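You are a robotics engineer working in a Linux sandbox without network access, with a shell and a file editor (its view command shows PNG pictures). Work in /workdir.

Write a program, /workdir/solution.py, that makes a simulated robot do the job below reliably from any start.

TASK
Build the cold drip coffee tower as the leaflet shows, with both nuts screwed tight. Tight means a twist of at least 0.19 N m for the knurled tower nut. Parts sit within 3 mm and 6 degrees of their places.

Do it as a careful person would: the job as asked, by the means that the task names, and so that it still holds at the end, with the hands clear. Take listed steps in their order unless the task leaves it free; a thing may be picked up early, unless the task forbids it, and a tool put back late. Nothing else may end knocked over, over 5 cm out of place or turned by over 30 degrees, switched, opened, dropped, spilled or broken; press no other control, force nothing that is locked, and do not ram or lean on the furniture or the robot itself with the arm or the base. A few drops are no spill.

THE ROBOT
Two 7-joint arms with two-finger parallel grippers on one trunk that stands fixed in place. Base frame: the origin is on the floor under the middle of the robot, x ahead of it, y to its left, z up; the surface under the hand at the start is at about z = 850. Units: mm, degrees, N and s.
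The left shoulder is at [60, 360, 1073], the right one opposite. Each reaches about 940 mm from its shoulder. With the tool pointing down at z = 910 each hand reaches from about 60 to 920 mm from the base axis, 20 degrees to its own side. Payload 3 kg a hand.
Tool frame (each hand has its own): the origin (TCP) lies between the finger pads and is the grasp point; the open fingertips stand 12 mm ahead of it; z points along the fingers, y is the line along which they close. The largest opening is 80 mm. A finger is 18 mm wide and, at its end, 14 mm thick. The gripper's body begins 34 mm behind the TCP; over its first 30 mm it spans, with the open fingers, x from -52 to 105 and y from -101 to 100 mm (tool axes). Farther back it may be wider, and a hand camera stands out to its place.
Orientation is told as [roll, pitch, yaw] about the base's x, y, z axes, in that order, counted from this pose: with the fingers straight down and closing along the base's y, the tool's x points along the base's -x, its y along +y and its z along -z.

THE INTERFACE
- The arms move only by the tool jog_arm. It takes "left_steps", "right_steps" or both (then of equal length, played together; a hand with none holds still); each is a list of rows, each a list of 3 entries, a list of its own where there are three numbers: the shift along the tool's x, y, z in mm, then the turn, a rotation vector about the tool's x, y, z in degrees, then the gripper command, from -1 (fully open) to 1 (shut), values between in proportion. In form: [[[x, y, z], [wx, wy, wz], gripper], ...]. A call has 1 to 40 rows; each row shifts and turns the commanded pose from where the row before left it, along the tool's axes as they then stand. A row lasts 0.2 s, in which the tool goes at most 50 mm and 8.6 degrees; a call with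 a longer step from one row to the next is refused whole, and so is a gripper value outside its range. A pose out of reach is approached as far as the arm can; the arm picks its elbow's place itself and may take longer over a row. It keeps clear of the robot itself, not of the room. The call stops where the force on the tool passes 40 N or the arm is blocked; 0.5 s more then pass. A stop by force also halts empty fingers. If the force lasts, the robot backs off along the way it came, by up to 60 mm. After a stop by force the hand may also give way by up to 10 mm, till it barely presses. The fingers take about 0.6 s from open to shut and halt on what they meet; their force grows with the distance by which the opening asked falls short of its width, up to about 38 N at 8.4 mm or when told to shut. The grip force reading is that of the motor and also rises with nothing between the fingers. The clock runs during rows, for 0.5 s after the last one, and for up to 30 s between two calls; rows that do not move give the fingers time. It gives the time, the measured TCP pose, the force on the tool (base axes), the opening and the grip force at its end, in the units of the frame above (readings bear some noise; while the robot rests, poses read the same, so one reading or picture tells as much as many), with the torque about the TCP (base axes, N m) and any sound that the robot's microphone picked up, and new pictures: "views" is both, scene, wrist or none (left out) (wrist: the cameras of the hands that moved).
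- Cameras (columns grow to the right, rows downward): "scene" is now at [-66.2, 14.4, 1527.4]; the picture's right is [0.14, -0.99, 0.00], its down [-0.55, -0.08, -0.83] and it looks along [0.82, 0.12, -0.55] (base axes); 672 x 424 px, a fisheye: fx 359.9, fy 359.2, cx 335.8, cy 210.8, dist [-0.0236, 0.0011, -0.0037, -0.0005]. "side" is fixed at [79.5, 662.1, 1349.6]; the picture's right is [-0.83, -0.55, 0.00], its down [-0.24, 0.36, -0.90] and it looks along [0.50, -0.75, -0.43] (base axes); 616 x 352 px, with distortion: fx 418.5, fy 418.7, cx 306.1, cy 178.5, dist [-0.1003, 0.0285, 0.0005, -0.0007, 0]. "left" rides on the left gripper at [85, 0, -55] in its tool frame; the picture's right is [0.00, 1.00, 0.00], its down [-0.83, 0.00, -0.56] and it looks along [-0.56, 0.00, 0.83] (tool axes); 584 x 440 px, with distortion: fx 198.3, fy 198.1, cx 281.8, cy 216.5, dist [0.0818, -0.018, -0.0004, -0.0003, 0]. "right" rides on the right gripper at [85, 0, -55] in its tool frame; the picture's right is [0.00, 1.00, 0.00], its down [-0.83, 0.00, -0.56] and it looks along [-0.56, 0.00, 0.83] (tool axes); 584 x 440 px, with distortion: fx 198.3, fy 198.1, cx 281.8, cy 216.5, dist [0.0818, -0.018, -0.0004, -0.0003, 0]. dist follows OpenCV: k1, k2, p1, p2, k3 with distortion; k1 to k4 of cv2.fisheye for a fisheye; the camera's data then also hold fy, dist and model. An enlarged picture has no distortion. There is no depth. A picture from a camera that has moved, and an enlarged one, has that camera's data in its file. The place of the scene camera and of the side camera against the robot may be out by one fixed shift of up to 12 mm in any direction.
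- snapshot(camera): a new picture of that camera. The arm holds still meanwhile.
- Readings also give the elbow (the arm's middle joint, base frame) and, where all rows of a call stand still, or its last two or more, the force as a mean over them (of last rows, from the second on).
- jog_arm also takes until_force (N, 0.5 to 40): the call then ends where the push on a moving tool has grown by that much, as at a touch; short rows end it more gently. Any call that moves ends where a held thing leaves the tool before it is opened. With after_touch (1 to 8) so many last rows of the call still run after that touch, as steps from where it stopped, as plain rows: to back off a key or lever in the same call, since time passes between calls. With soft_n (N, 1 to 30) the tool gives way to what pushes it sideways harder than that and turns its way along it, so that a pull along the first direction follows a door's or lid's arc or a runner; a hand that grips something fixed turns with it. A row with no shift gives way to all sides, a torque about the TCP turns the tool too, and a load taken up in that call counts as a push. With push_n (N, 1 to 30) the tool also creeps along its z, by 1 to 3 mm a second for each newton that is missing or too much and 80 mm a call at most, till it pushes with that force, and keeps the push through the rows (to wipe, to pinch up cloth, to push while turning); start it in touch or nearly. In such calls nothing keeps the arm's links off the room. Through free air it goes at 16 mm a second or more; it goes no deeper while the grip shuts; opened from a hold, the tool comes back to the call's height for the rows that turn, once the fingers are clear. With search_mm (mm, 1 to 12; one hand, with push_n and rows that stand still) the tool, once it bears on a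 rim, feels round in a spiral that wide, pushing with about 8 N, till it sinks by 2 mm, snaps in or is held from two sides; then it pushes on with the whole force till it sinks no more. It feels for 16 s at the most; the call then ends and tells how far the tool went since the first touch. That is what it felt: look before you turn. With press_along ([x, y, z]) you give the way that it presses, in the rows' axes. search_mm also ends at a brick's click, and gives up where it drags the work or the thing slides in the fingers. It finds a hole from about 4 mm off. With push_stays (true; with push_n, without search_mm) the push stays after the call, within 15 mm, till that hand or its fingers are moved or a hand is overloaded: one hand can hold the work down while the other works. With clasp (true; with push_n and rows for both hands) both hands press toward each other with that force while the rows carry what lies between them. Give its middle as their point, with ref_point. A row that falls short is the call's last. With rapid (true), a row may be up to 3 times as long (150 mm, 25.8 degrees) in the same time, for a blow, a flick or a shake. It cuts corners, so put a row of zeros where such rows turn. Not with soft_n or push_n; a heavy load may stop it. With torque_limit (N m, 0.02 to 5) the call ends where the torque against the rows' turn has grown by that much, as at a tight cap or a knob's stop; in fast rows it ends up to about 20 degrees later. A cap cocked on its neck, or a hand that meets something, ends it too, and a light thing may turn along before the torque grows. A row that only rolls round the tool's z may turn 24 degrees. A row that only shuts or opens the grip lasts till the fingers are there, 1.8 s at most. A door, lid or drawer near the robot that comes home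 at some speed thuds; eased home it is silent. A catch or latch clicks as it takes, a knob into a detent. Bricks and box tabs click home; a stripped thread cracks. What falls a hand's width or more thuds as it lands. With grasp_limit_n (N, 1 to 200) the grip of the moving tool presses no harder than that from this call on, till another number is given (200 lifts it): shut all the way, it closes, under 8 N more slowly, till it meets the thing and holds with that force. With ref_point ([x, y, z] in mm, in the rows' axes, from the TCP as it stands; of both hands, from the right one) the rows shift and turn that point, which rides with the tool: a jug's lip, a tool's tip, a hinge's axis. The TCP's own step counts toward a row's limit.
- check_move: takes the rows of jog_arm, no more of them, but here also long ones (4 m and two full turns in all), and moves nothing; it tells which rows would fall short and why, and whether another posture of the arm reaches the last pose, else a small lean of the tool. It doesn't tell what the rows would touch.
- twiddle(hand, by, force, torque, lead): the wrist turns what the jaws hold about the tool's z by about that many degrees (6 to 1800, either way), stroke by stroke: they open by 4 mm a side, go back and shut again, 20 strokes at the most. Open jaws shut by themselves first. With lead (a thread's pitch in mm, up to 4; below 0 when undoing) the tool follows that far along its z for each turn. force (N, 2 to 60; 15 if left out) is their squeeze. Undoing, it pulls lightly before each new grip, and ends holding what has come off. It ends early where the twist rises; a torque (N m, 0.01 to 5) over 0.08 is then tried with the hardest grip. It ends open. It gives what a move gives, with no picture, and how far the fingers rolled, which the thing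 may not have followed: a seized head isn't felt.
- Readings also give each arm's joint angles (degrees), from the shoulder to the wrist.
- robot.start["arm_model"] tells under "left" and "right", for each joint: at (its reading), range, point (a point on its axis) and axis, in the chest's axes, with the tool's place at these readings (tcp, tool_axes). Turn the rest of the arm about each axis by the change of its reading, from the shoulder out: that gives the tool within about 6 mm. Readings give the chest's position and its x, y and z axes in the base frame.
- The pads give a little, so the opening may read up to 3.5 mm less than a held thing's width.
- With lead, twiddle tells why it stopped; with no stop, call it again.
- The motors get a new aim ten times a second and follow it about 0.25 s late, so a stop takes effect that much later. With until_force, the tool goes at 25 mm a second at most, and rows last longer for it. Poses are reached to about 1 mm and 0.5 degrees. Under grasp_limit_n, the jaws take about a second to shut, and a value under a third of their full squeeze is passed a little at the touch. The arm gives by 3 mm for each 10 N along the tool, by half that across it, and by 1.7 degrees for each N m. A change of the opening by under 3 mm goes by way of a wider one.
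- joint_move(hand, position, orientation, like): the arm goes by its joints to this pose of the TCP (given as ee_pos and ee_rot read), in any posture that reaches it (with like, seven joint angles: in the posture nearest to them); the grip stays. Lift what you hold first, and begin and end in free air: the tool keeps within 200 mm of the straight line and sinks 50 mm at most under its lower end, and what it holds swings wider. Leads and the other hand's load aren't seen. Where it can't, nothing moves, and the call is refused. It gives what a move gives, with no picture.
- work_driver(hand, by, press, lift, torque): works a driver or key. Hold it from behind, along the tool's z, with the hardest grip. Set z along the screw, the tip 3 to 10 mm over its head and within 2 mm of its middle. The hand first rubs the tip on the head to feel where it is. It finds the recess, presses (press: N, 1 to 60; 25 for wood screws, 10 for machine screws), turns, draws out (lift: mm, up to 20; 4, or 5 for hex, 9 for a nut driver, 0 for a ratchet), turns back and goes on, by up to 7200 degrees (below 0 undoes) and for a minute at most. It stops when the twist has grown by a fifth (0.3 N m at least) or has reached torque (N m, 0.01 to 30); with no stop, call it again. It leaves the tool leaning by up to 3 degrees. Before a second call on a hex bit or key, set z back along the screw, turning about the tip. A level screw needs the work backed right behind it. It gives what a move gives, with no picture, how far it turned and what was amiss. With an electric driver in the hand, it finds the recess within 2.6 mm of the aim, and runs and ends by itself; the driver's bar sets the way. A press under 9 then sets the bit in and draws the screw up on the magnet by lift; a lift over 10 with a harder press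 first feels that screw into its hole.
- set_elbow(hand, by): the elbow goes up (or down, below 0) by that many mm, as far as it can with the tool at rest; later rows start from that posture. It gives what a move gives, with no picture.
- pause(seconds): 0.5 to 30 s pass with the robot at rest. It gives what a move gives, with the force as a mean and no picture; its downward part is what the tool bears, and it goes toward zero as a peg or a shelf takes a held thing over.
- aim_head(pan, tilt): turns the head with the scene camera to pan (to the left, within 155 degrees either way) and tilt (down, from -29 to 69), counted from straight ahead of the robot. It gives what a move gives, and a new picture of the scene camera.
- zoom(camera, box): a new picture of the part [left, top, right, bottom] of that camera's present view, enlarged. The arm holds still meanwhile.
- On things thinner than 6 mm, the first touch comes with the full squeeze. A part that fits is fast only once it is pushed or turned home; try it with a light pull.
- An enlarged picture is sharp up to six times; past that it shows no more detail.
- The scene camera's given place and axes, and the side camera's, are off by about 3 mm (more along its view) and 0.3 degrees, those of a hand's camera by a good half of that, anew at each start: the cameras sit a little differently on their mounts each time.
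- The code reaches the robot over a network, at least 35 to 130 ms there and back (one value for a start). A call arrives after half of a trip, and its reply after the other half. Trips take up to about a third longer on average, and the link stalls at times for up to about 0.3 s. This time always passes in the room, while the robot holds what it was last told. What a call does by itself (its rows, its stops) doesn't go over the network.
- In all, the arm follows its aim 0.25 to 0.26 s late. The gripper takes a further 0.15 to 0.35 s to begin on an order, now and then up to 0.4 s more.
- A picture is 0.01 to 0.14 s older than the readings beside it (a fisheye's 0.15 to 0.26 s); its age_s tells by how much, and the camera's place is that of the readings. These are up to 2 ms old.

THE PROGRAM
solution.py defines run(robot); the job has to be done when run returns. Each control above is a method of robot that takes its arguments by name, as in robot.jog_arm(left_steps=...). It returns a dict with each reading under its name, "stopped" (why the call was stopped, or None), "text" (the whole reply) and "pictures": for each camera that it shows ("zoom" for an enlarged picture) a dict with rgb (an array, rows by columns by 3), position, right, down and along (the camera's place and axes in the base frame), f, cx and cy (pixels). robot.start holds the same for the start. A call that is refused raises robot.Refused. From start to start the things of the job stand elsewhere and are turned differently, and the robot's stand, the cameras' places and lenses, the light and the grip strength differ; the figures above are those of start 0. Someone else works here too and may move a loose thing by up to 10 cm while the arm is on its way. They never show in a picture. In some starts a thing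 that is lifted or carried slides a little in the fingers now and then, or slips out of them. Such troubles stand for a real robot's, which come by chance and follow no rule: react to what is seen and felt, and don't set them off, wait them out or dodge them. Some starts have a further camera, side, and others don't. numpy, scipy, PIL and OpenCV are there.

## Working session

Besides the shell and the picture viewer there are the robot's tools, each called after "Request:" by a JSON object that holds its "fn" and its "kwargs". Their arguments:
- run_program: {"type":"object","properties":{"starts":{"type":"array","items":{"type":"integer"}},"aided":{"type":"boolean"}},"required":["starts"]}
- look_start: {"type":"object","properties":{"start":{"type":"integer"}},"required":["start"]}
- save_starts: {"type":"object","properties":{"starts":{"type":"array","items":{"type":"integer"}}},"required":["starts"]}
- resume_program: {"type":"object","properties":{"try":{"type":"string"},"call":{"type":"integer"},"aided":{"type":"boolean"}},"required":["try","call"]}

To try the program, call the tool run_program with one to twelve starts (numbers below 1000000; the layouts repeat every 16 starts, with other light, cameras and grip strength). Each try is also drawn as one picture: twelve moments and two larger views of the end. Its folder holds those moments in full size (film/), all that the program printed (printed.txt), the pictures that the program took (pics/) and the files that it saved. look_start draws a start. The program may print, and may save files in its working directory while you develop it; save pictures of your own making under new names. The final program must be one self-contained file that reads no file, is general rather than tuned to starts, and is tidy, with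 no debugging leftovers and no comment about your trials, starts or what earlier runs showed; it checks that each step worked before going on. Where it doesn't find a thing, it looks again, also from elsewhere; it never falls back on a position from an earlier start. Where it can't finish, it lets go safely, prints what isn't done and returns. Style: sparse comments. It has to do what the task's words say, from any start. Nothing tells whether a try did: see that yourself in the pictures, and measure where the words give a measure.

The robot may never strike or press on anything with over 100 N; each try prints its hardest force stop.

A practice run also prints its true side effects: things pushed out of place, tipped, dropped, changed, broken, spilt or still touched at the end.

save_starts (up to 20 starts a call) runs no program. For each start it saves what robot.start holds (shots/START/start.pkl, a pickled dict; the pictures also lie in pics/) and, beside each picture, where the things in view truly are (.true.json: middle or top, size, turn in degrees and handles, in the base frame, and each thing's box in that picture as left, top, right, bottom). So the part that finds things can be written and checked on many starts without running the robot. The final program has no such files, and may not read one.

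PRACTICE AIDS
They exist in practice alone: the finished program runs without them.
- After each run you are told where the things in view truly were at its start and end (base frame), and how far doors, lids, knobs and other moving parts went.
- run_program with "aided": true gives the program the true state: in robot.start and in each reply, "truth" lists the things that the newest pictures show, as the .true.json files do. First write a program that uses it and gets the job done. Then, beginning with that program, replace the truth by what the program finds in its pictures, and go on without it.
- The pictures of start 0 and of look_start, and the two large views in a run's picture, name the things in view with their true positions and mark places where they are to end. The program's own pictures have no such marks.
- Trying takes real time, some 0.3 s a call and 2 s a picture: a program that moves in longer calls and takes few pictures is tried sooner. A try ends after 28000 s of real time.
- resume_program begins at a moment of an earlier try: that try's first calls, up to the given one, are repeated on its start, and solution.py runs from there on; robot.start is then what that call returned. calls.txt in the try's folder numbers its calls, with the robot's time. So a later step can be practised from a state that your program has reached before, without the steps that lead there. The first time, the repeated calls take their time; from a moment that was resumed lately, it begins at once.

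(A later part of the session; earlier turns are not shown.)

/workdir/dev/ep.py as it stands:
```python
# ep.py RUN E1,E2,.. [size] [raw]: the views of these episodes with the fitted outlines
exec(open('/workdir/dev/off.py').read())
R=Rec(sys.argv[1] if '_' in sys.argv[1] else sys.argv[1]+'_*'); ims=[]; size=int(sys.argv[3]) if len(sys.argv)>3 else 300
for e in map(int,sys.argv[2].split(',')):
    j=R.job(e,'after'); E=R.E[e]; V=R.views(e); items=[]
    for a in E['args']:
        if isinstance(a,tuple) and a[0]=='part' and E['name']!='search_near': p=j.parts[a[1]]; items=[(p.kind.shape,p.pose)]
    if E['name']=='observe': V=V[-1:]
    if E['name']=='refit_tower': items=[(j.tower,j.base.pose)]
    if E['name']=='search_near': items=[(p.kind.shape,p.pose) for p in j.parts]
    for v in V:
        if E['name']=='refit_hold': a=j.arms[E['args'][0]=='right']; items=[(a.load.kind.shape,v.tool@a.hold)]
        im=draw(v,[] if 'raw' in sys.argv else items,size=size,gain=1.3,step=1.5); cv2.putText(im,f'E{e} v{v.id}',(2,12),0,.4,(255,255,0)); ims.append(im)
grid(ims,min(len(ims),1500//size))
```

View /workdir/pics/s.png

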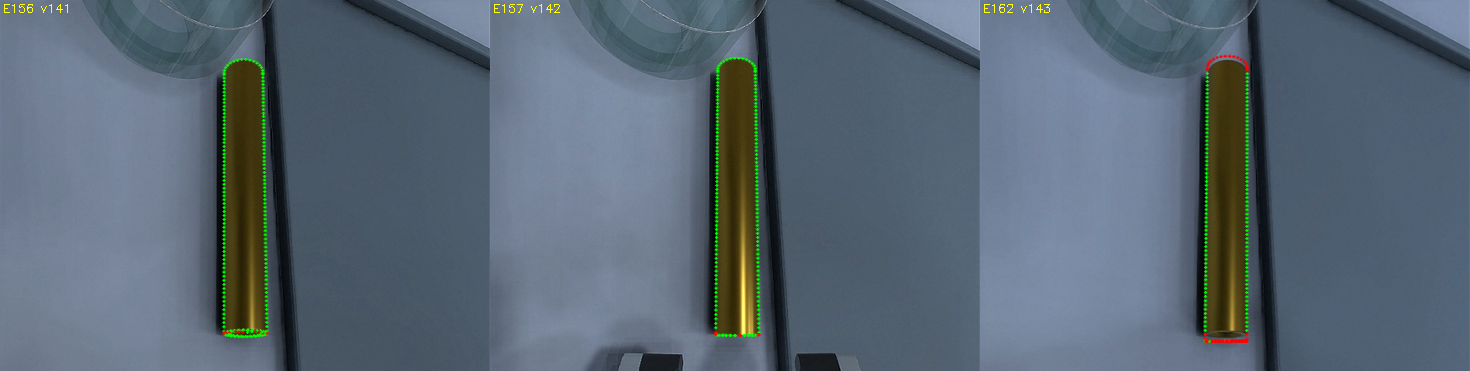

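```bash
cd /workdir; dev/lg 029_start5 | awk '/TEST DROP spreader/{f=1} f' | grep -v refit | cut -c1-165 | head -48; grep -E " > (search|inspect)" runs/029_start5/log.txt | tail -n +12 | head -24
```

```text
 571 852.0 ! fit_in Trouble('TEST DROP spreader 107')
 582 869.8 < search_near 
 582 869.8 > fit_in E205 ('step' 7 'spreader')
 582 869.8 < choose_grip left part [720.8 25.2 850.6] lean 0.1 yaw 0.0 grasp [-0.8 0. 19.1] lean 165.0 yaw 180.0 tool [720.1 25.2 869.7] lean 165.0 yaw 180.0 q [0. 3
 585 874.7 < observe True d[-0.04 0.29 -0.1] r[-0.03 -0.06 0.] [720.8 25.5 850.6] lean 0.0 yaw 0.0 TE [0.2 -0.5 -0.6] tilt 0 yaw -75.0
 587 877.9 < observe True d[-0.09 -0.06 -0.04] r[0. -0.01 0.] [720.7 25.4 850.5] lean 0.1 yaw 0.0 TE [0.3 -0.4 -0.5] tilt 0 yaw -75.0
 610 904.2 < inspect True [-0.4 -0.6 190.1] lean 0.1 yaw -0.0 TE [-0.2 -0.5 -1.] tilt 0 yaw -134.0
 610 904.2 > fit_in E219 ('step' 8 'column')
 610 904.2 < choose_grip right part [404.3 209.8 869.] lean 96.6 yaw -36.1 grasp [-8.4 0.1 95.8] lean 105.0 yaw 179.6 tool [323.3 261.5 866.4] lean 158.4 yaw -32.5 q
 613 913.6 REFUSED joint_move it found no way there; nothing moved
 614 914.9 REFUSED joint_move it found no way there; nothing moved
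 615 916.8 REFUSED joint_move it found no way there; nothing moved
 615 916.8 ! pick Blocked('the right arm cannot go there: it found no way there; nothing moved')
 615 916.8 ! fit_in Blocked('the right arm cannot go there: it found no way there; nothing moved')
 615 916.8 > fit_in E223 ('step' 8 'column')
 615 916.8 < choose_grip right part [617.8 -21.3 865.5] lean 90.7 yaw -78.3 grasp [-9.4 0. 13.5] lean 120.0 yaw 180.0 tool [614.5 -8.1 874.7] lean 149.3 yaw -75.8 q 
 617 921.5 < observe True d[0.16 0.15 -1.42] r[1.6 0.31 -0.1] [618. -21.1 864.1] lean 89.1 yaw 100.3 TE [0.2 -0.4 0.1] tilt 90 yaw -166.0
 619 924.7 < observe True d[-0.08 -0.16 -3.33] r[2.67 0.66 -0.1] [617.9 -21.3 860.7] lean 86.3 yaw 102.8 TE [0.2 -0.1 1.] tilt 90 yaw -166.0
 654 958.8 < inspect True [61.8 0.4 134.] lean 0.0 yaw -0.0 TE [-1.9 0.3 -109.7] tilt 0 yaw -94.0
 654 958.8 > fit_in E239 ('step' 9 'column')
 654 958.8 < choose_grip right part [404.3 209.8 869.] lean 96.6 yaw -36.1 grasp [-8.4 0.1 95.8] lean 105.0 yaw 179.6 tool [323.3 261.5 866.4] lean 158.4 yaw -32.5 q
 656 963.2 REFUSED joint_move it found no way there; nothing moved
 657 964.4 REFUSED joint_move it found no way there; nothing moved
 658 965.4 REFUSED joint_move it found no way there; nothing moved
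 658 965.4 ! pick Blocked('the right arm cannot go there: it found no way there; nothing moved')
 658 965.4 ! fit_in Blocked('the right arm cannot go there: it found no way there; nothing moved')
 658 965.4 > fit_in E243 ('step' 9 'column')
 658 965.4 < choose_grip right part [404.3 209.8 869.] lean 96.6 yaw -36.1 grasp [-9.4 0.1 13.5] lean 120.0 yaw 179.6 tool [392.1 217.6 876.8] lean 143.4 yaw -32.5 q
 658 965.4 REFUSED joint_move it found no way there; nothing moved
 659 967.5 REFUSED joint_move it found no way there; nothing moved
 660 968.5 REFUSED joint_move it found no way there; nothing moved
 660 968.5 ! pick Blocked('the right arm cannot go there: it found no way there; nothing moved')
 660 968.5 ! fit_in Blocked('the right arm cannot go there: it found no way there; nothing moved')
 660 968.5 > fit_in E247 ('step' 9 'column')
 660 968.5 < choose_grip left part [404.3 209.8 869.] lean 96.6 yaw -36.1 grasp [-2.5 -9.1 90.5] lean 120.0 yaw -105.4 tool [333.1 265.9 861.1] lean 99.5 yaw -2.8 q 
 664 977.8 ! pick Trouble('the left arm was stopped: stopped (left hand): the force on the tool passed its limit at 40 N (the readings are from after the stop); the 
 664 977.8 ! fit_in Trouble('the left arm was stopped: stopped (left hand): the force on the tool passed its limit at 40 N (the readings are from after the stop); th
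 664 977.8 > fit_in E251 ('step' 9 'column')
 664 977.8 < choose_grip right part [404.3 209.8 869.] lean 96.6 yaw -36.1 grasp [-7.2 -0.6 12.3] lean 95.0 yaw 4.6 tool [393.7 217.3 874.7] lean 167.4 yaw 147.9 q [
 669 989.2 < observe True d[-0.04 0.23 -0.62] r[0.38 0.6 0.03] [404.2 210. 868.4] lean 95.8 yaw -36.5 TE [-0.3 0.2 -0.3] tilt 84 yaw -110.0
 671 993.1 < observe True d[-0.23 0.39 0.86] r[-0.54 -0.68 0.06] [404. 210.4 869.2] lean 96.7 yaw -36.7 TE [-0.1 -0. -0.4] tilt 84 yaw -110.0
 702 1024.3 < inspect True [-61.7 0.1 134.3] lean 0.0 yaw 0.0 TE [-0.2 -0.5 0.1] tilt 180 yaw -58.0
 702 1024.3 > fit_in E265 ('step' 10 'pale shelf')
 702 1024.3 < choose_grip right part [419.4 116.2 868.3] lean 0.5 yaw 90.1 grasp [0. 0. 10.] lean 180.0 yaw -165.0 tool [419.3 116.2 878.3] lean 179.5 yaw -74.9 q [5
 706 1029.4 < observe True d[-0.08 -0.46 -0.] r[0.43 0.52 -0.13] [419.4 115.7 868.3] lean 0.4 yaw 90.0 TE [-0.4 0.3 -0.3] tilt 0 yaw -90.0
 708 1032.5 < observe True d[-0.09 0.45 -0.73] r[-0.08 -0.21 -0.] [419.3 116.2 867.6] lean 0.4 yaw 90.0 TE [-0.3 -0.2 0.4] tilt 0 yaw -90.0
 733 1057.7 < inspect False [-1. 0.1 227.6] lean 7.0 yaw -0.1 TE [-0.1 -0.3 0.7] tilt 7 yaw -89.0
 740 1065.9 < inspect False [-0.4 0.1 227.9] lean 6.8 yaw -0.1 TE [-0.1 0.2 0.4] tilt 7 yaw -89.0
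 421  660.0   > inspect E147 right ('step', 3, 'column') ('part', 13, 'column') [159]
 471  711.6   > inspect E161 left ('step', 4, 'dark shelf') ('part', 10, 'dark shelf') [167]
 485  735.6   > search_near E169 right ('part', 3, 'grounds glass')
 522  786.3   > inspect E182 right ('step', 5, 'grounds glass') ('part', 18, 'grounds glass') [181]
 556  824.5   > inspect E196 right ('step', 6, 'filter') ('part', 6, 'filter') [190]
 572  853.3   > search_near E204 left ('part', 15, 'spreader')
 610  904.2   > inspect E217 left ('step', 7, 'spreader') ('part', 18, 'spreader') [203]
 654  958.8   > inspect E237 right ('step', 8, 'column') ('part', 15, 'column') [215]
 702 1024.3   > inspect E263 right ('step', 9, 'column') ('part', 16, 'column') [224]
 733 1057.7   > inspect E277 right ('step', 10, 'pale shelf') ('part', 5, 'pale shelf') [232]
 740 1065.9   > inspect E278 right ('step', 10, 'pale shelf') ('part', 5, 'pale shelf') [233, 234, 235]
 768 1094.0   > inspect E292 right ('step', 10, 'pale shelf') ('part', 5, 'pale shelf') [243]
 774 1104.4   > inspect E293 right ('step', 10, 'pale shelf') ('part', 5, 'pale shelf') [244, 245, 246]
 802 1132.5   > inspect E307 right ('step', 10, 'pale shelf') ('part', 5, 'pale shelf') [254]
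 808 1142.9   > inspect E308 right ('step', 10, 'pale shelf') ('part', 5, 'pale shelf') [255, 256, 257]
 836 1170.9   > inspect E322 right ('step', 10, 'pale shelf') ('part', 5, 'pale shelf') [265]
 842 1181.2   > inspect E323 right ('step', 10, 'pale shelf') ('part', 5, 'pale shelf') [266, 267, 268]
 870 1209.7   > inspect E337 right ('step', 10, 'pale shelf') ('part', 5, 'pale shelf') [276]
 876 1220.1   > inspect E338 right ('step', 10, 'pale shelf') ('part', 5, 'pale shelf') [277, 278, 279]
 904 1248.2   > inspect E352 right ('step', 10, 'pale shelf') ('part', 5, 'pale shelf') [287]
 910 1258.6   > inspect E353 right ('step', 10, 'pale shelf') ('part', 5, 'pale shelf') [288, 289, 290]
 938 1286.9   > inspect E367 right ('step', 10, 'pale shelf') ('part', 5, 'pale shelf') [298]
 944 1297.3   > inspect E368 right ('step', 10, 'pale shelf') ('part', 5, 'pale shelf') [299, 300, 301]
 972 1325.6   > inspect E382 right ('step', 10, 'pale shelf') ('part', 5, 'pale shelf') [309]
```

```bash
cd /workdir; W=130 dev/lg 029_start5 620 656 | grep -E ' \. |refit' | sed 's/ T \[.*\] w/ w/'; python3 dev/ep.py 029_start5 226,227,229,232,234,237 370
```

```text
 620 928.4 . jog_a r 11 {'uf': 4} [614.6 -9.2 870.5] [-0.4 26.5 103.6] F [0.1 -1.0 -0.2] w 29.9 
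 621 929.6 . jog_a r 1 [614.5 -9.3 870.4] [0.2 26.4 103.9] F [0.9 -1.4 -0.2] w 14.6 
 622 931.8 . jog_a r 8 [614.6 -9.6 991.8] [0.1 26.3 103.9] F [0.2 0.9 -1.1] w 14.6 
 623 934.3 . joint r 0 [614.9 -10.4 1258.3] [0.1 26.5 104.0] F [-0.1 -0.7 -1.3] w 14.6 
 624 938.0 . joint r 0 [502.1 -172.5 1149.1] [0.3 -60.0 150.9] F [0.3 -0.6 -2.2] w 14.6 
 625 938.0 < refit_hold d[-0.92 -0.07 -1.02] r[-0.06 -0.36 0.04] TE [0.8 0.4 -1.4] tilt 176 yaw -83.0
 626 938.0 < refit_tower True d[0.5 -0.47 -0.41] r[0.01 0.01 -0.21] [494. -106.7 849.5] lean 0.1 yaw -89.4
 627 939.1 . joint r 0 [502.0 -173.1 1149.0] [-0.2 -59.5 151.3] F [0.8 -0.2 -1.1] w 14.6 
 628 940.5 . jog_a r 1 {'uf': 5} [501.1 -172.7 1128.6] [-0.2 -59.5 151.3] F [0.9 0.6 -1.4] w 14.6 
 631 940.5 < refit_hold d[-8.07 -0.35 5.79] r[-0.19 6.71 0.71] TE [12.8 -8.5 -4.4] tilt 176 yaw -83.0
 631 940.5 < refit_tower True d[-0.11 0.2 0.06] r[0.01 0. -0.06] [493.9 -106.5 849.5] lean 0.1 yaw -89.4
 632 941.9 . joint r 0 [510.7 -177.8 1121.9] [-1.2 -66.4 152.3] F [0.4 -0.8 -1.6] w 14.6 
 635 941.9 < refit_hold d[0.04 0. -0.04] r[0.02 -0.09 -0.01] TE [12.7 -7.5 -6.2] tilt 177 yaw -83.0
 635 941.9 < refit_tower True d[0.19 -0.09 -0.22] r[-0. 0.01 0.04] [494.1 -106.6 849.3] lean 0.1 yaw -89.4
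 636 943.4 . pause r 0 [510.6 -177.8 1122.0] [-1.2 -66.4 152.3] F [0.6 0.5 0.0] w 14.6 
 637 944.2 . joint r 0 [510.6 -177.6 1115.5] [-1.3 -66.4 152.4] F [0.0 0.4 -0.7] w 14.6 
 638 945.0 . joint r 0 [510.3 -177.7 1112.6] [-1.2 -66.4 152.3] F [-1.2 0.1 -1.3] w 14.6 
 639 945.8 . joint r 0 [510.4 -177.9 1111.1] [-1.3 -66.4 152.4] F [0.3 -0.3 -1.4] w 14.6 
 640 946.5 . joint r 0 [510.1 -177.7 1109.3] [-1.3 -66.4 152.4] F [-0.3 -0.7 -2.0] w 14.6 
 641 947.3 . joint r 0 [510.3 -177.6 1103.7] [-1.2 -66.4 152.3] F [-0.1 -0.2 -1.1] w 14.6 
 642 948.1 . joint r 0 [510.3 -177.7 1088.7] [-1.7 -66.2 152.8] F [0.3 -0.5 -1.7] w 14.6 
 643 948.9 . joint r 0 [511.1 -177.9 1072.1] [-1.8 -66.1 152.8] F [-0.4 0.6 -0.6] w 14.6 
 644 949.7 . joint r 0 [510.7 -177.6 1056.0] [-1.8 -66.2 152.9] F [-0.5 0.1 -0.3] w 14.6 
 645 950.5 . joint r 0 [510.7 -177.4 1040.3] [-1.8 -66.2 152.9] F [-0.8 0.2 -1.3] w 14.6 
 646 951.3 . joint r 0 [510.6 -177.5 1023.4] [-1.7 -66.2 152.8] F [-0.1 0.6 -0.7] w 14.6 
 647 952.1 . joint r 0 [510.5 -177.3 1008.1] [-1.8 -66.2 152.9] F [-0.6 0.0 -0.6] w 14.6 
 648 953.0 . joint r 0 [510.3 -177.2 1001.4] [-1.8 -66.2 152.9] F [0.6 0.5 -0.5] w 14.6 
 649 953.7 . joint r 0 [510.8 -177.3 999.8] [-1.7 -66.2 152.8] F [0.2 0.6 -1.2] w 14.6 
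 650 954.9 . jog_a r 1 [510.8 -177.3 999.8] [-1.7 -66.2 152.8] F [0.0 0.6 -0.1] w 24.7 
 651 956.5 . jog_a r 5 [511.6 -177.0 1034.7] [-1.7 -66.1 152.8] F [-0.1 0.1 -0.1] w 24.7 
 654 958.8 . jog_a r 8 [510.7 -176.9 1148.4] [-1.7 -66.0 152.8] F [0.0 -0.4 0.0] w 24.7 
 654 958.8 < refit_tower True d[0.04 -0.13 0.33] r[-0. -0.01 0.35] [494.2 -106.7 849.7] lean 0.1 yaw -89.0
 655 961.5 . joint r 0 [340.3 -183.8 1308.1] [33.9 -39.1 131.0] F [0.2 -0.4 -0.2] w 24.7 
 656 963.2 . joint r 0 [428.6 2.7 1113.7] [30.9 6.5 136.1] F [0.0 0.7 0.8] w 24.7 
```

View /workdir/pics/s.png

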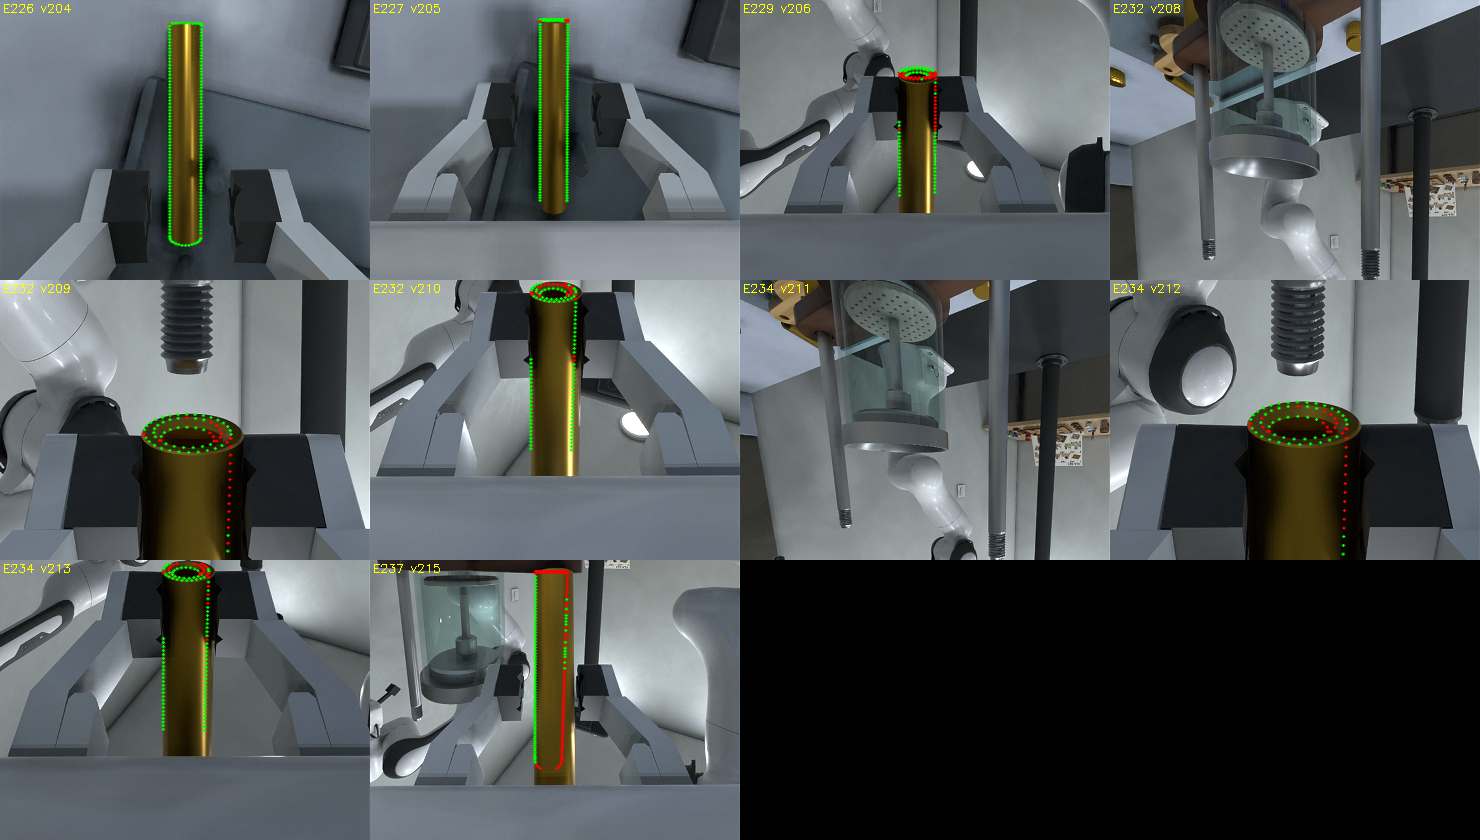

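```bash
cd /workdir; grep -c "> hand_over" runs/029_*/log.txt | tr '\n' ' '; echo; for s in 0 4 5 6 7 8; do echo == $s; dev/lg 029_start$s | grep -A3 "TEST DROP" | grep -E "TEST|choose_grip" | sed -E 's/ yaw [-0-9.]+//g; s/ q \[.*//; s/.*TEST DROP/DROP/; s/.*< choose_grip//' | tr '\n' ' ' | sed 's/DROP/\nDROP/g'; echo; done; grep -E " > " runs/029_start8/log.txt | awk '/filter/{f=1} f' | sed -n 6,14p;  grep -E " > " runs/029_start0/log.txt | tail -2
```

```text
runs/029_start0/log.txt:0 runs/029_start1/log.txt:0 runs/029_start3/log.txt:0 runs/029_start4/log.txt:0 runs/029_start5/log.txt:0 runs/029_start6/log.txt:2 runs/029_start7/log.txt:0 runs/029_start8/log.txt:0 
== 0

DROP carafe 67')  left part [725.8 5.5 850.1] lean 0.0 grasp [0. 0. 64.] lean 180.0 tool [725.8 5.5 914.1] lean 180.0 
DROP column 64')  left part [854.5 -123.8 872.8] lean 90.2 grasp [-9.1 2.4 96.5] lean 120.0 tool [785.5 -56.3 881.6] lean 146.6 
DROP column 72')  left part [696. 189.9 858.3] lean 0.0 grasp [0. 0. 98.] lean 180.0 tool [696. 189.9 956.3] lean 180.0 
DROP column 79')  right part [681.5 -63.4 855.9] lean 89.7 grasp [-9.1 2.4 46.5] lean 120.0 tool [683.2 -109.9 865.2] lean 147.1 
DROP nut 117') 
== 4

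DROP column 61')  left part [644.8 240.1 858.5] lean 0.0 grasp [0. 2.6 96.5] lean 120.0 tool [644.8 242.7 955.] lean 120.0 
DROP column 78') 
DROP valve 62')  left part [627.4 -60.2 851.6] lean 53.5 grasp [-2.9 0.2 50.8] lean 105.0 tool [596.4 -35.9 883.8] lean 145.7 
DROP lid 108')  right part [523.1 -119.1 857.5] lean 0.0 grasp [0. 0. 27.] lean 180.0 tool [523.1 -119.1 884.5] lean 180.0 
== 5

DROP funnel 120') 
DROP column 68')  right part [589.1 90.8 858.] lean 0.0 grasp [1.3 -2.2 96.5] lean 120.0 tool [590.4 88.6 954.5] lean 120.0 
DROP column 79')  left part [618.2 -21.5 864.2] lean 89.4 grasp [-9.4 0. 90.5] lean 120.0 tool [595.7 66. 874.5] lean 150.6 
DROP grounds glass 61')  right part [412.8 -259.4 883.1] lean 89.1 grasp [-6.1 -0. 63.1] lean 135.0 tool [457.2 -304. 890.2] lean 135.9 
DROP spreader 107')  left part [720.8 25.2 850.6] lean 0.1 grasp [-0.8 0. 19.1] lean 165.0 tool [720.1 25.2 869.7] lean 165.0 
== 6

DROP funnel 93')  right part [531.1 -311.9 857.7] lean 0.0 grasp [0. 0. 19.2] lean 180.0 tool [531.1 -311.9 876.9] lean 180.0 
DROP column 72') 
DROP spreader 109')  right part [563.6 -262.3 850.7] lean 0.0 grasp [0. 0. 22.] lean 180.0 tool [563.6 -262.3 872.7] lean 180.0 
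DROP nut 104') 
DROP valve 75') 
== 7

DROP filter 60') 
DROP spreader 96')  right part [535.9 -146.2 856.5] lean 0.0 grasp [0. 0. 19.2] lean 180.0 tool [535.9 -146.2 875.7] lean 180.0 
DROP nut 100') 
DROP valve 76')  left part [469.6 -32.7 851.] lean 52.8 grasp [-1.3 0.8 50.6] lean 150.0 tool [450.2 -67. 882.7] lean 157.2 
== 8

DROP carafe 61') 
DROP funnel 100')  right part [594.1 -97.1 857.7] lean 0.0 grasp [0. 0. 19.2] lean 180.0 tool [594.1 -97.1 876.9] lean 180.0 
DROP column 68')  right part [497.6 182.6 857.9] lean 0.0 grasp [-0.7 -2.5 90.5] lean 120.0 tool [496.9 180.1 948.4] lean 120.0 
DROP filter 78') 
 380  556.1    > observe E118 left ('part', 11, 'filter') [119]
 390  571.9  > recover E119 ('step', 6, 'filter')
 391  573.1   > search_near E120 left ('part', 11, 'filter')
 398  583.2  > search_all E121 
 398  583.2   > survey E122 left 
 418  605.0   > survey E123 right 
 438  616.9   > search_near E124 right ('part', 17, 'valve')
 445  655.7  > search_sink E125 
 467  673.8  > recover E126 ('step', 6, 'filter')
 748 1406.2   > choose_grip E284 ('step', 12, 'nut')
 748 1406.2    > search_near E285 left ('part', 18, 'nut')
```

```bash
cd /workdir; ls; wc -l src/*; cat src/60_plan.py
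```

```text
data
dev
keep
pics
runs
shots
solution.py
src
start0
   112 src/10_geometry.py
   128 src/20_chain.py
   208 src/30_shapes.py
   254 src/40_vision.py
   258 src/45_find.py
   142 src/50_arm.py
   319 src/60_plan.py
   619 src/70_job.py
  2040 total
# ---------------------------------------------------------------- choosing grips and ways

SPINS = np.array([turn(angle * Z) for angle in range(0, 360, 15)])
STAND_OFF = 80
STROKE = 100  # how far a slanted hand turns a nut at a time
TRUNK = np.array([(-70, 0, z, 140) for z in range(700, 1700, 100)], float)


def crowding(gap, least, ample):
    """A cost that is small for an ample gap and endless below the least one."""
    return np.where(gap < least, np.inf, (ample / np.maximum(gap, least)) ** 2)


def within(balls, point, radius):
    return balls[norm(balls[:, :2] - point[:2]) < radius + balls[:, 3]]


def slant_cost(tools):
    slant = 180 - lean(tools)
    return np.where(slant > 86, np.inf, (slant / 40) ** 2)


@dataclass(eq=False)
class Target:
    """Where a part may be let go: on the tower; with a tilt, on a free spot; without a pose, into the other hand."""
    pose: np.ndarray
    depth: float = 0  # how far it slides in
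    fall: float = 0  # how far above its seat it is let go
    support: Part = None
    tilt: float = None
    cost: float = 0

    def tools(self, shape, grasp):
        if self.pose is None:
            return SPINS @ DOWN
        if self.tilt is None:
            return shift(z=self.fall) @ self.pose @ SPINS @ grasp
        return self.pose @ SPINS @ resting(shape, turn(self.tilt * grasp[:3, 1]), np.zeros(3)) @ grasp

    def spin_costs(self, kind):
        if self.tilt is not None or not kind.period:
            return np.zeros(len(SPINS))
        return np.where(np.arange(0, 360, 15) % kind.period, 7 if kind.shape is VALVE else np.inf, 0)


@dataclass
class Grip:
    arm: Arm
    part: Part
    grasp: np.ndarray  # the tool's pose in the part's frame
    width: float
    opening: float
    joints: np.ndarray  # the posture at the stand-off


class Planner:
    """Judges poses and ways against the scene as it is known now."""

    def __init__(self, arms, parts, terrain, tried, parked, daring):
        self.arms, self.parts, self.terrain, self.parked = arms, parts, terrain, parked
        self.tried = tried  # arms and tool poses that came to nothing
        self.daring = daring  # how much is given up of the allowance round the arm and the backdrop
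        self.level = terrain.level if terrain else COUNTER
        self.top = max([self.level + ROD_TOP] + [p.skin[:, 2].max() for p in parts if p.seat is not None])
        self.balls, self.bulk = cache(self.balls), cache(self.bulk)

    def balls(self, *without):
        return as_balls(np.vstack([np.empty((0, 3))] + [p.skin for p in self.parts if p not in without]))

    def bulk(self, arm, without):
        """Coarse balls for all that the arm has to keep away from."""
        other = next(a for a in self.arms if a is not arm)
        tool, joints = (other.home, other.home_joints) if self.parked else (other.tool, other.joints)
        links = [as_balls(np.linspace(a[0], b[0], 6), radius + 20) for a, b, radius in other.chain.links(joints[None])]
        return np.vstack([as_balls(thinned(self.balls(without)[:, :3], 14), 4), TRUNK, *links,
                          as_balls(apply(tool, [(10, 0, -85)]), 145), *([self.terrain.backdrop] if self.terrain else [])])

    def opening(self, width):
        return min(80, width + 15 - self.daring / 2.5)

    def stand_off(self, part, tools):
        """Where the hand halts on its way to these poses at the part; never down in the sink."""
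        return shift(z=self.level - self.terrain.floor(part.middle)) @ tools @ shift(z=-STAND_OFF)

    def lift(self, part):
        """How far the part is lifted straight up."""
        on_tower = any(p.seat is not None and norm(p.skin[:, :2] - part.middle[:2]).min() < 15 for p in self.parts)
        return max(50, (self.top + 25 if on_tower else self.level + 125) - part.skin[:, 2].min())

    def hand_cost(self, tools, opening, ways, close, others):
        """The cost of the hand's clearance at each tool pose, and on the ways that start there."""
        boxes, cost, spot = hand_boxes(opening), slant_cost(tools), tools[0, :3, 3]
        extremes = np.vstack([corners(*box) for box in boxes])
        heights = tools[:, 2, :3] @ extremes.T + tools[:, 2, 3:] - self.terrain.floor(spot)
        cost += crowding(heights.min(1), 1.2, 1.2) + crowding(heights[:, 48:].min(1), 6, 14)
        others = np.vstack([others, self.terrain.bowl]) if spot[2] < self.level else others
        relief = np.vstack([within(self.terrain.relief, spot, 70), within(self.terrain.relief, spot, 170)[::7]])
        for balls, least, ample in ((close, 0.7, 0.7), (relief, 1, 3), (within(others, spot, 330), 2.5, 8),
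                                    (within(self.terrain.backdrop, spot, 400) - (0, 0, 0, self.daring), 6, 18)):
            todo = np.isfinite(cost)
            cost[todo] += crowding(np.min([hand_gap(T[todo], boxes, balls) for T in (tools, *ways)], 0), least, ample)
        todo = np.isfinite(cost)
        cost[todo] += 0.5 * np.maximum(0, 18 - hand_gap(tools[todo], boxes, within(self.terrain.clutter, spot, 330)))
        return cost

    def posture_cost(self, arm, part, cost, tools, ways):
        """Adds the cost of the best posture for each tool pose; gives also its joints at the first way's end."""
        total, joints = np.full(len(tools), np.inf), np.zeros((len(tools), 7))
        if not np.isfinite(cost).any():
            return total, joints
        index, first = arm.chain.postures(tools[np.isfinite(cost)])
        index = np.flatnonzero(np.isfinite(cost))[index]
        cost = cost + (np.minimum(0, tools[:, 1, 3] * arm.outward + 100) / 130) ** 2
        for tried in (T for other, T in self.tried if other is arm):
            miss = inv(tried) @ tools
            cost += (2 + 16 * np.exp(-(norm(rotvec(miss)) / 50) ** 2)) * (norm(miss[:, :3, 3]) < 35)
        cost, q = cost[index], first
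        for goals in (tools, *ways[::-1]):
            if not len(index):
                return total, joints
            q, reached = arm.chain.solve(first, goals[index])
            cost = cost + np.where(reached, 0, np.inf) + crowding(arm.chain.slack(q), 8, 12)
            cost += crowding(arm.chain.arm_gap(q, self.bulk(arm, part), self.level + 20) + self.daring, 8, 18)
            good = np.isfinite(cost)
            index, first, q, cost = index[good], first[good], q[good], cost[good]
        cost += np.abs(q - arm.joints).sum(1) / 400 + (q[:, 2] / 70) ** 2
        order = np.argsort(-cost)
        total[index[order]], joints[index[order]] = cost[order], q[order]
        return total, joints

    def pick_costs(self, arms, part, grasps, width):
        tools = part.pose @ grasps
        ways = [tools @ shift(z=-back) for back in (15, 40, STAND_OFF)] + [shift(z=50) @ tools]
        cost = self.hand_cost(tools, self.opening(width), ways, as_balls(part.skin), self.balls(part))
        todo = np.isfinite(cost)
        cost[todo] += crowding(hand_gap(tools[todo], hand_boxes(width + 3), as_balls(part.skin)), 0.9, 0)
        if part.kind.period == 180:
            cost += crowding(np.abs(grasps[:, 1, 1]), 0.75, 0)
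        ways = [self.stand_off(part, tools), shift(z=self.lift(part)) @ tools]
        return [self.posture_cost(arm, part, cost, tools, ways) for arm in arms]

    def entry(self, target):
        """How far above the target a part arrives."""
        return self.top + 28 - target.pose[2, 3] - target.fall if target.tilt is None else 120

    def place_costs(self, arms, part, grasp, width, target):
        if target.pose is None:
            cost = min([np.inf] + [cost for cost, *_ in self.second_grasps(part, grasp, width)])
            return [(np.full(len(SPINS), target.cost + cost), SPINS)] * len(arms)
        tools = target.tools(part.kind.shape, grasp)
        close = [target.support] if target.support and target.support.kind.shape is not BASE else []
        cost = self.hand_cost(tools, width + 9, [shift(z=40) @ tools],
                              as_balls(close[0].skin if close else np.empty((0, 3))), self.balls(part, *close))
        if target.tilt is not None:
            others, skin = cKDTree(self.balls(part)[:, :2]), thinned(part.kind.shape.skin, 6)
            for i, T in enumerate(tools @ inv(grasp)):
                cost[i] += crowding(others.query(apply(T, skin)[:, :2])[0].min() * self.terrain.even(apply(T, skin)), 6, 12)
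        sight = apply(grasp, CAMERA_MOUNT[:3, 3])
        cost += target.cost + (max(0, 35 - np.degrees(np.arccos(unit(sight)[2]))) / 12) ** 2 * (target.tilt is None)
        return [self.posture_cost(arm, part, cost, tools, [shift(z=self.entry(target)) @ tools]) for arm in arms]

    def best_grip(self, parts, targets, offsets):
        """The cheapest way to take one of the parts such that it can be let go at one of the targets."""
        kind, choices = parts[0].kind, []
        for part, (rank, (width, height)), pitch in itertools.product(parts, enumerate(kind.grips), range(-165, 181, 15)):
            spin, rot = heading(part.pose[2, :3]) * (lean(part.pose) > 8), turn((pitch + offsets[1]) * Y)
            lying = 70 < lean(part.pose) < 120  # then the pads keep to its upper side, clear of the floor
            side = lying * np.sign(rot[0, 2]) * max(4, 9 * np.abs(rot[0, :3]).sum() + 1.8 - width / 2)
            grasp = turn((spin + offsets[0]) * Z) @ shift(side, 0, height) @ rot @ DOWN @ shift(z=-3)
            pick = cache(lambda p=part, g=grasp, w=width: self.pick_costs(self.arms, p, SPINS @ g, w))
            least = 0.5 * rank + slant_cost(part.pose @ SPINS @ grasp).min()
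            choices += [(least + t.cost + slant_cost(t.tools(kind.shape, grasp))[0], rank, part, grasp, width, pick, t)
                        for t in targets if np.isfinite(least)]
        best, grip, index = np.inf, None, np.arange(len(SPINS))
        for least, rank, part, grasp, width, pick, target in sorted(choices, key=lambda choice: choice[0]):
            if least + 2.5 >= best:
                break
            able = [(arm, *found) for arm, found in zip(self.arms, pick()) if np.isfinite(found[0]).any()]
            places = self.place_costs([arm for arm, *_ in able], part, grasp, width, target) if able else []
            for (arm, cost, joints), (onward, _) in zip(able, places):
                cost = cost + 0.5 * rank + (onward + target.spin_costs(kind)[index - index[:, None]]).min(1)
                if cost.min() < best:
                    best, i = cost.min(), cost.argmin()
                    grip = Grip(arm, part, SPINS[i] @ grasp, width, self.opening(width), joints[i])
        return best, grip

    def best_release(self, arm, width, targets):
        """For the part in the hand: the best target, the tool's pose there and the posture above it."""
        best, grasp = (np.inf,), inv(arm.hold)
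        for target in targets:
            if target.cost > best[0]:
                continue
            cost, joints = self.place_costs([arm], arm.load, grasp, width, target)[0]
            cost += target.spin_costs(arm.load.kind)
            if cost.min() < best[0]:
                best = cost.min(), target, target.tools(arm.load.kind.shape, grasp)[cost.argmin()], joints[cost.argmin()]
        return best[1:]

    def second_grasps(self, part, grasp, width):
        """Ways for the other hand to take a part that is held like this: cost, grasp and width."""
        lattice = np.mgrid[:1:15j, :1:15j, :1:15j].reshape(3, -1).T
        hand = as_balls(apply(grasp, thinned(np.vstack([a + lattice * (b - a) for a, b in hand_boxes(width + 6)]), 4)))
        for (rank, (span, height)), pitch in itertools.product(enumerate(part.kind.grips[:3]), (0, 25, -25)):
            tools, boxes = SPINS @ shift(z=height) @ turn(pitch * Y) @ DOWN @ shift(z=-3), hand_boxes(span + 6)
            cost = 0.5 * rank + crowding(hand_gap(tools, boxes, as_balls(part.kind.shape.skin)), 1, 1)
            for back in (0, 20, 45):
                todo = np.isfinite(cost)
                cost[todo] += crowding(hand_gap(tools[todo] @ shift(z=-back), boxes, hand), 4, 8)
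            if cost.min() < np.inf:
                yield cost.min(), tools[cost.argmin()], span

    def meeting(self, arm, other, targets):
        """Where the arm holds its part out, in which posture, and how the other one takes it."""
        part, options = arm.load, []
        for cost, grasp, width in self.second_grasps(part, inv(arm.hold), arm.width):
            cost += min(self.place_costs([other], part, grasp, width, t)[0][0].min() for t in targets if t.pose is not None)
            facing = align(Z - (arm.hold @ grasp)[:3, 2], -arm.outward * Y)
            tools = np.array([shift(x, 0, self.top + 150) @ turn(yaw * Z) @ turn(roll * Y) @ facing for x, yaw, roll
                              in itertools.product((470, 550), (-20, 0, 20), range(15, 360, 30))])
            takes, cost = tools @ arm.hold @ grasp, np.full(len(tools), cost)
            cost, joints = self.posture_cost(arm, part, cost, tools, [tools, tools @ shift(z=-STAND_OFF)])
            cost, ready = self.posture_cost(other, part, cost, takes, [takes @ shift(z=-STAND_OFF)])
            if cost[i := cost.argmin()] < np.inf:
                options.append((cost[i], tools[i], joints[i], Grip(other, part, grasp, width, width + 10, ready[i])))
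        if not options:
            raise Trouble(f'the {part.kind.name} cannot be passed to the other hand')
        return min(options, key=lambda option: option[0])[1:]

    def turning_grip(self, nut):
        """A grip on the nut with room to turn it; a slanted one only if no upright hand gets there."""
        for pitch in (0, 20, -20, 35, -35):
            grasps = SPINS @ shift(z=17) @ turn(pitch * Y) @ DOWN
            tools, grips = nut.pose @ grasps, []
            ways = [shift(z=32) @ tools] + [nut.pose @ turn(a * STROKE * Z) @ grasps for a in (-0.5, -0.25, 0.25, 0.5)]
            room = self.hand_cost(tools, 40, ways, as_balls(nut.skin), self.balls(nut))
            for arm in self.arms:
                cost, joints = self.posture_cost(arm, nut, room, tools, ways)
                grips.append((cost.min(), Grip(arm, nut, grasps[cost.argmin()], 2 * NUT.radius, 40, joints[cost.argmin()])))
            cost, grip = min(grips, key=lambda option: option[0])
            if cost < np.inf:
                return grip
        raise Trouble('the nut is out of reach for turning')

    def clearance(self, arm, q):
        """The least gap round the arm, the hand and its load in each posture."""
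        balls, tools = self.bulk(arm, arm.load), arm.chain.forward(q)[0]
        gap = np.minimum(hand_gap(tools, hand_boxes(arm.width), balls), arm.chain.arm_gap(q, balls, self.level + 20))
        points = corners((-50, -100, -50), (110, 100, -34)) if not arm.load else apply(
            arm.hold, thinned(arm.load.kind.shape.skin, 12))
        points = np.vstack([points, 12 * Z]) @ tools[:, :3, :3].transpose(0, 2, 1) + tools[:, None, :3, 3]
        if arm.load:
            distance, nearest = cKDTree(balls[:, :3]).query(points)
            gap = np.minimum(gap, (distance - balls[nearest, 3]).min(1))
        return np.minimum(gap, points[..., 2].min(1) - self.level - 30)

    def route(self, arm, goal):
        """Postures to pass through on the way to the goal posture."""
        def shortfall(a, b):
            q = np.linspace(a, b, 3 + int(np.abs(a - b).max() / 3))
            tools = arm.chain.forward(q)[0]
            away = norm(tools[:, None, :3, 3] - ends[:, :3, 3])
            lack = np.minimum(35, (gaps - 2 + 0.12 * away).min(1)) - self.clearance(arm, q)
            low = np.minimum(self.level + 230, (ends[:, 2, 3] - 10 + 0.3 * (away - 60)).min(1)) - tools[:, 2, 3]
            far = tools[:, 0, 3] - max(680, ends[:, 0, 3].max() + 30)
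            return max(0, lack.max(), low.max() / 4, far.max() / 4)

        direct = np.linspace(arm.joints, goal, 5)
        poses, nodes = arm.chain.forward(direct)[0], [arm.joints, goal, arm.home_joints]
        ends, gaps = poses[::4], self.clearance(arm, direct[::4])
        for up, back in ((60, 0), (150, 0), (150, 90), (200, 180)):
            lifted = poses.copy()
            lifted[:, :2, 3] += back * unit(arm.chain.points[0, :2] - poses[:, :2, 3])
            lifted[:, 2, 3] = np.maximum(poses[:, 2, 3] + 30, self.top + up)
            q, reached = arm.chain.solve(direct, lifted, 25)
            q = np.vstack([q[reached & (arm.chain.slack(q) > 5)], arm.chain.postures(lifted[::2], (0, 45))[1]])
            nodes += list(q[self.clearance(arm, q) > 15]) if len(q) else []
        nodes, lacks = np.array(nodes), {}
        cost = np.abs(nodes[:, None] - nodes).max(2) + 30
        while True:
            onward, path = dijkstra(cost, indices=1, return_predecessors=True)[1], [0]
            while path[-1] != 1:
                path.append(onward[path[-1]])
            legs = list(itertools.pairwise(path))
            if all(leg in lacks for leg in legs):
                break
            for a, b in set(legs) - set(lacks):
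                lacks[a, b] = lacks[b, a] = shortfall(nodes[a], nodes[b])
                cost[a, b] = cost[b, a] = cost[a, b] + 40 * lacks[a, b] + 5 * lacks[a, b] ** 2
        if max(lacks[leg] for leg in legs) > 15:
            raise Blocked(f'there is no free way for the {arm.side} arm')
        return nodes[path]

    def travel(self, arm, goal, joints):
        stops = np.vstack([np.linspace(a, b, 2 + int(np.abs(b - a)[:6].max() / 60))[1:]
                           for a, b in itertools.pairwise(self.route(arm, joints))])
        for q, T in zip(stops, [*arm.chain.forward(stops)[0][:-1], goal]):
            arm.swing(T, q)

    def vantages(self, arm, point, distance, count, spread):
        """Free poses and postures from which the camera sees the point, as different as the spread asks."""
        tools = []
        for yaw, bearing, height in itertools.product(range(0, 360, 40), range(90, 271, 45), (55, 75)):
            out = apply(turn(bearing * Z) @ turn(-height * Y), X)
            rot = turn(yaw * Z) @ DOWN
            rot = align(apply(rot, unit((-0.35, 0, 1))), -out) @ rot
            tools.append(pose(point + distance * out / out[2] ** 0.7) @ rot @ pose(-arm.mount[:3, 3]))
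        index, q = arm.chain.postures(np.array(tools), (0, 45))
        tools = np.array(tools)[index]
        good = (lean(tools) > 130) & (tools[:, 0, 3] < 800)
        good[good] = self.clearance(arm, q[good]) > 35 if good.any() else False
        tools, q, chosen = tools[good], q[good], []
        looks = np.hstack([2 * unit((tools @ arm.mount)[:, :3, 3] - point), spread * tools[:, :3, 0]])
        for _ in range(min(count, len(q))):
            novelty = norm(looks[:, None] - looks[chosen]).min(1, initial=9)
            chosen.append(np.argmax(novelty - np.abs(q - arm.joints)[:, :6].max(1) / 150
                                    - np.abs(q - arm.joints)[:, 6] / 600))
        return [(tools[i], q[i]) for i in sorted(chosen, key=lambda i: q[i, 6])]
```

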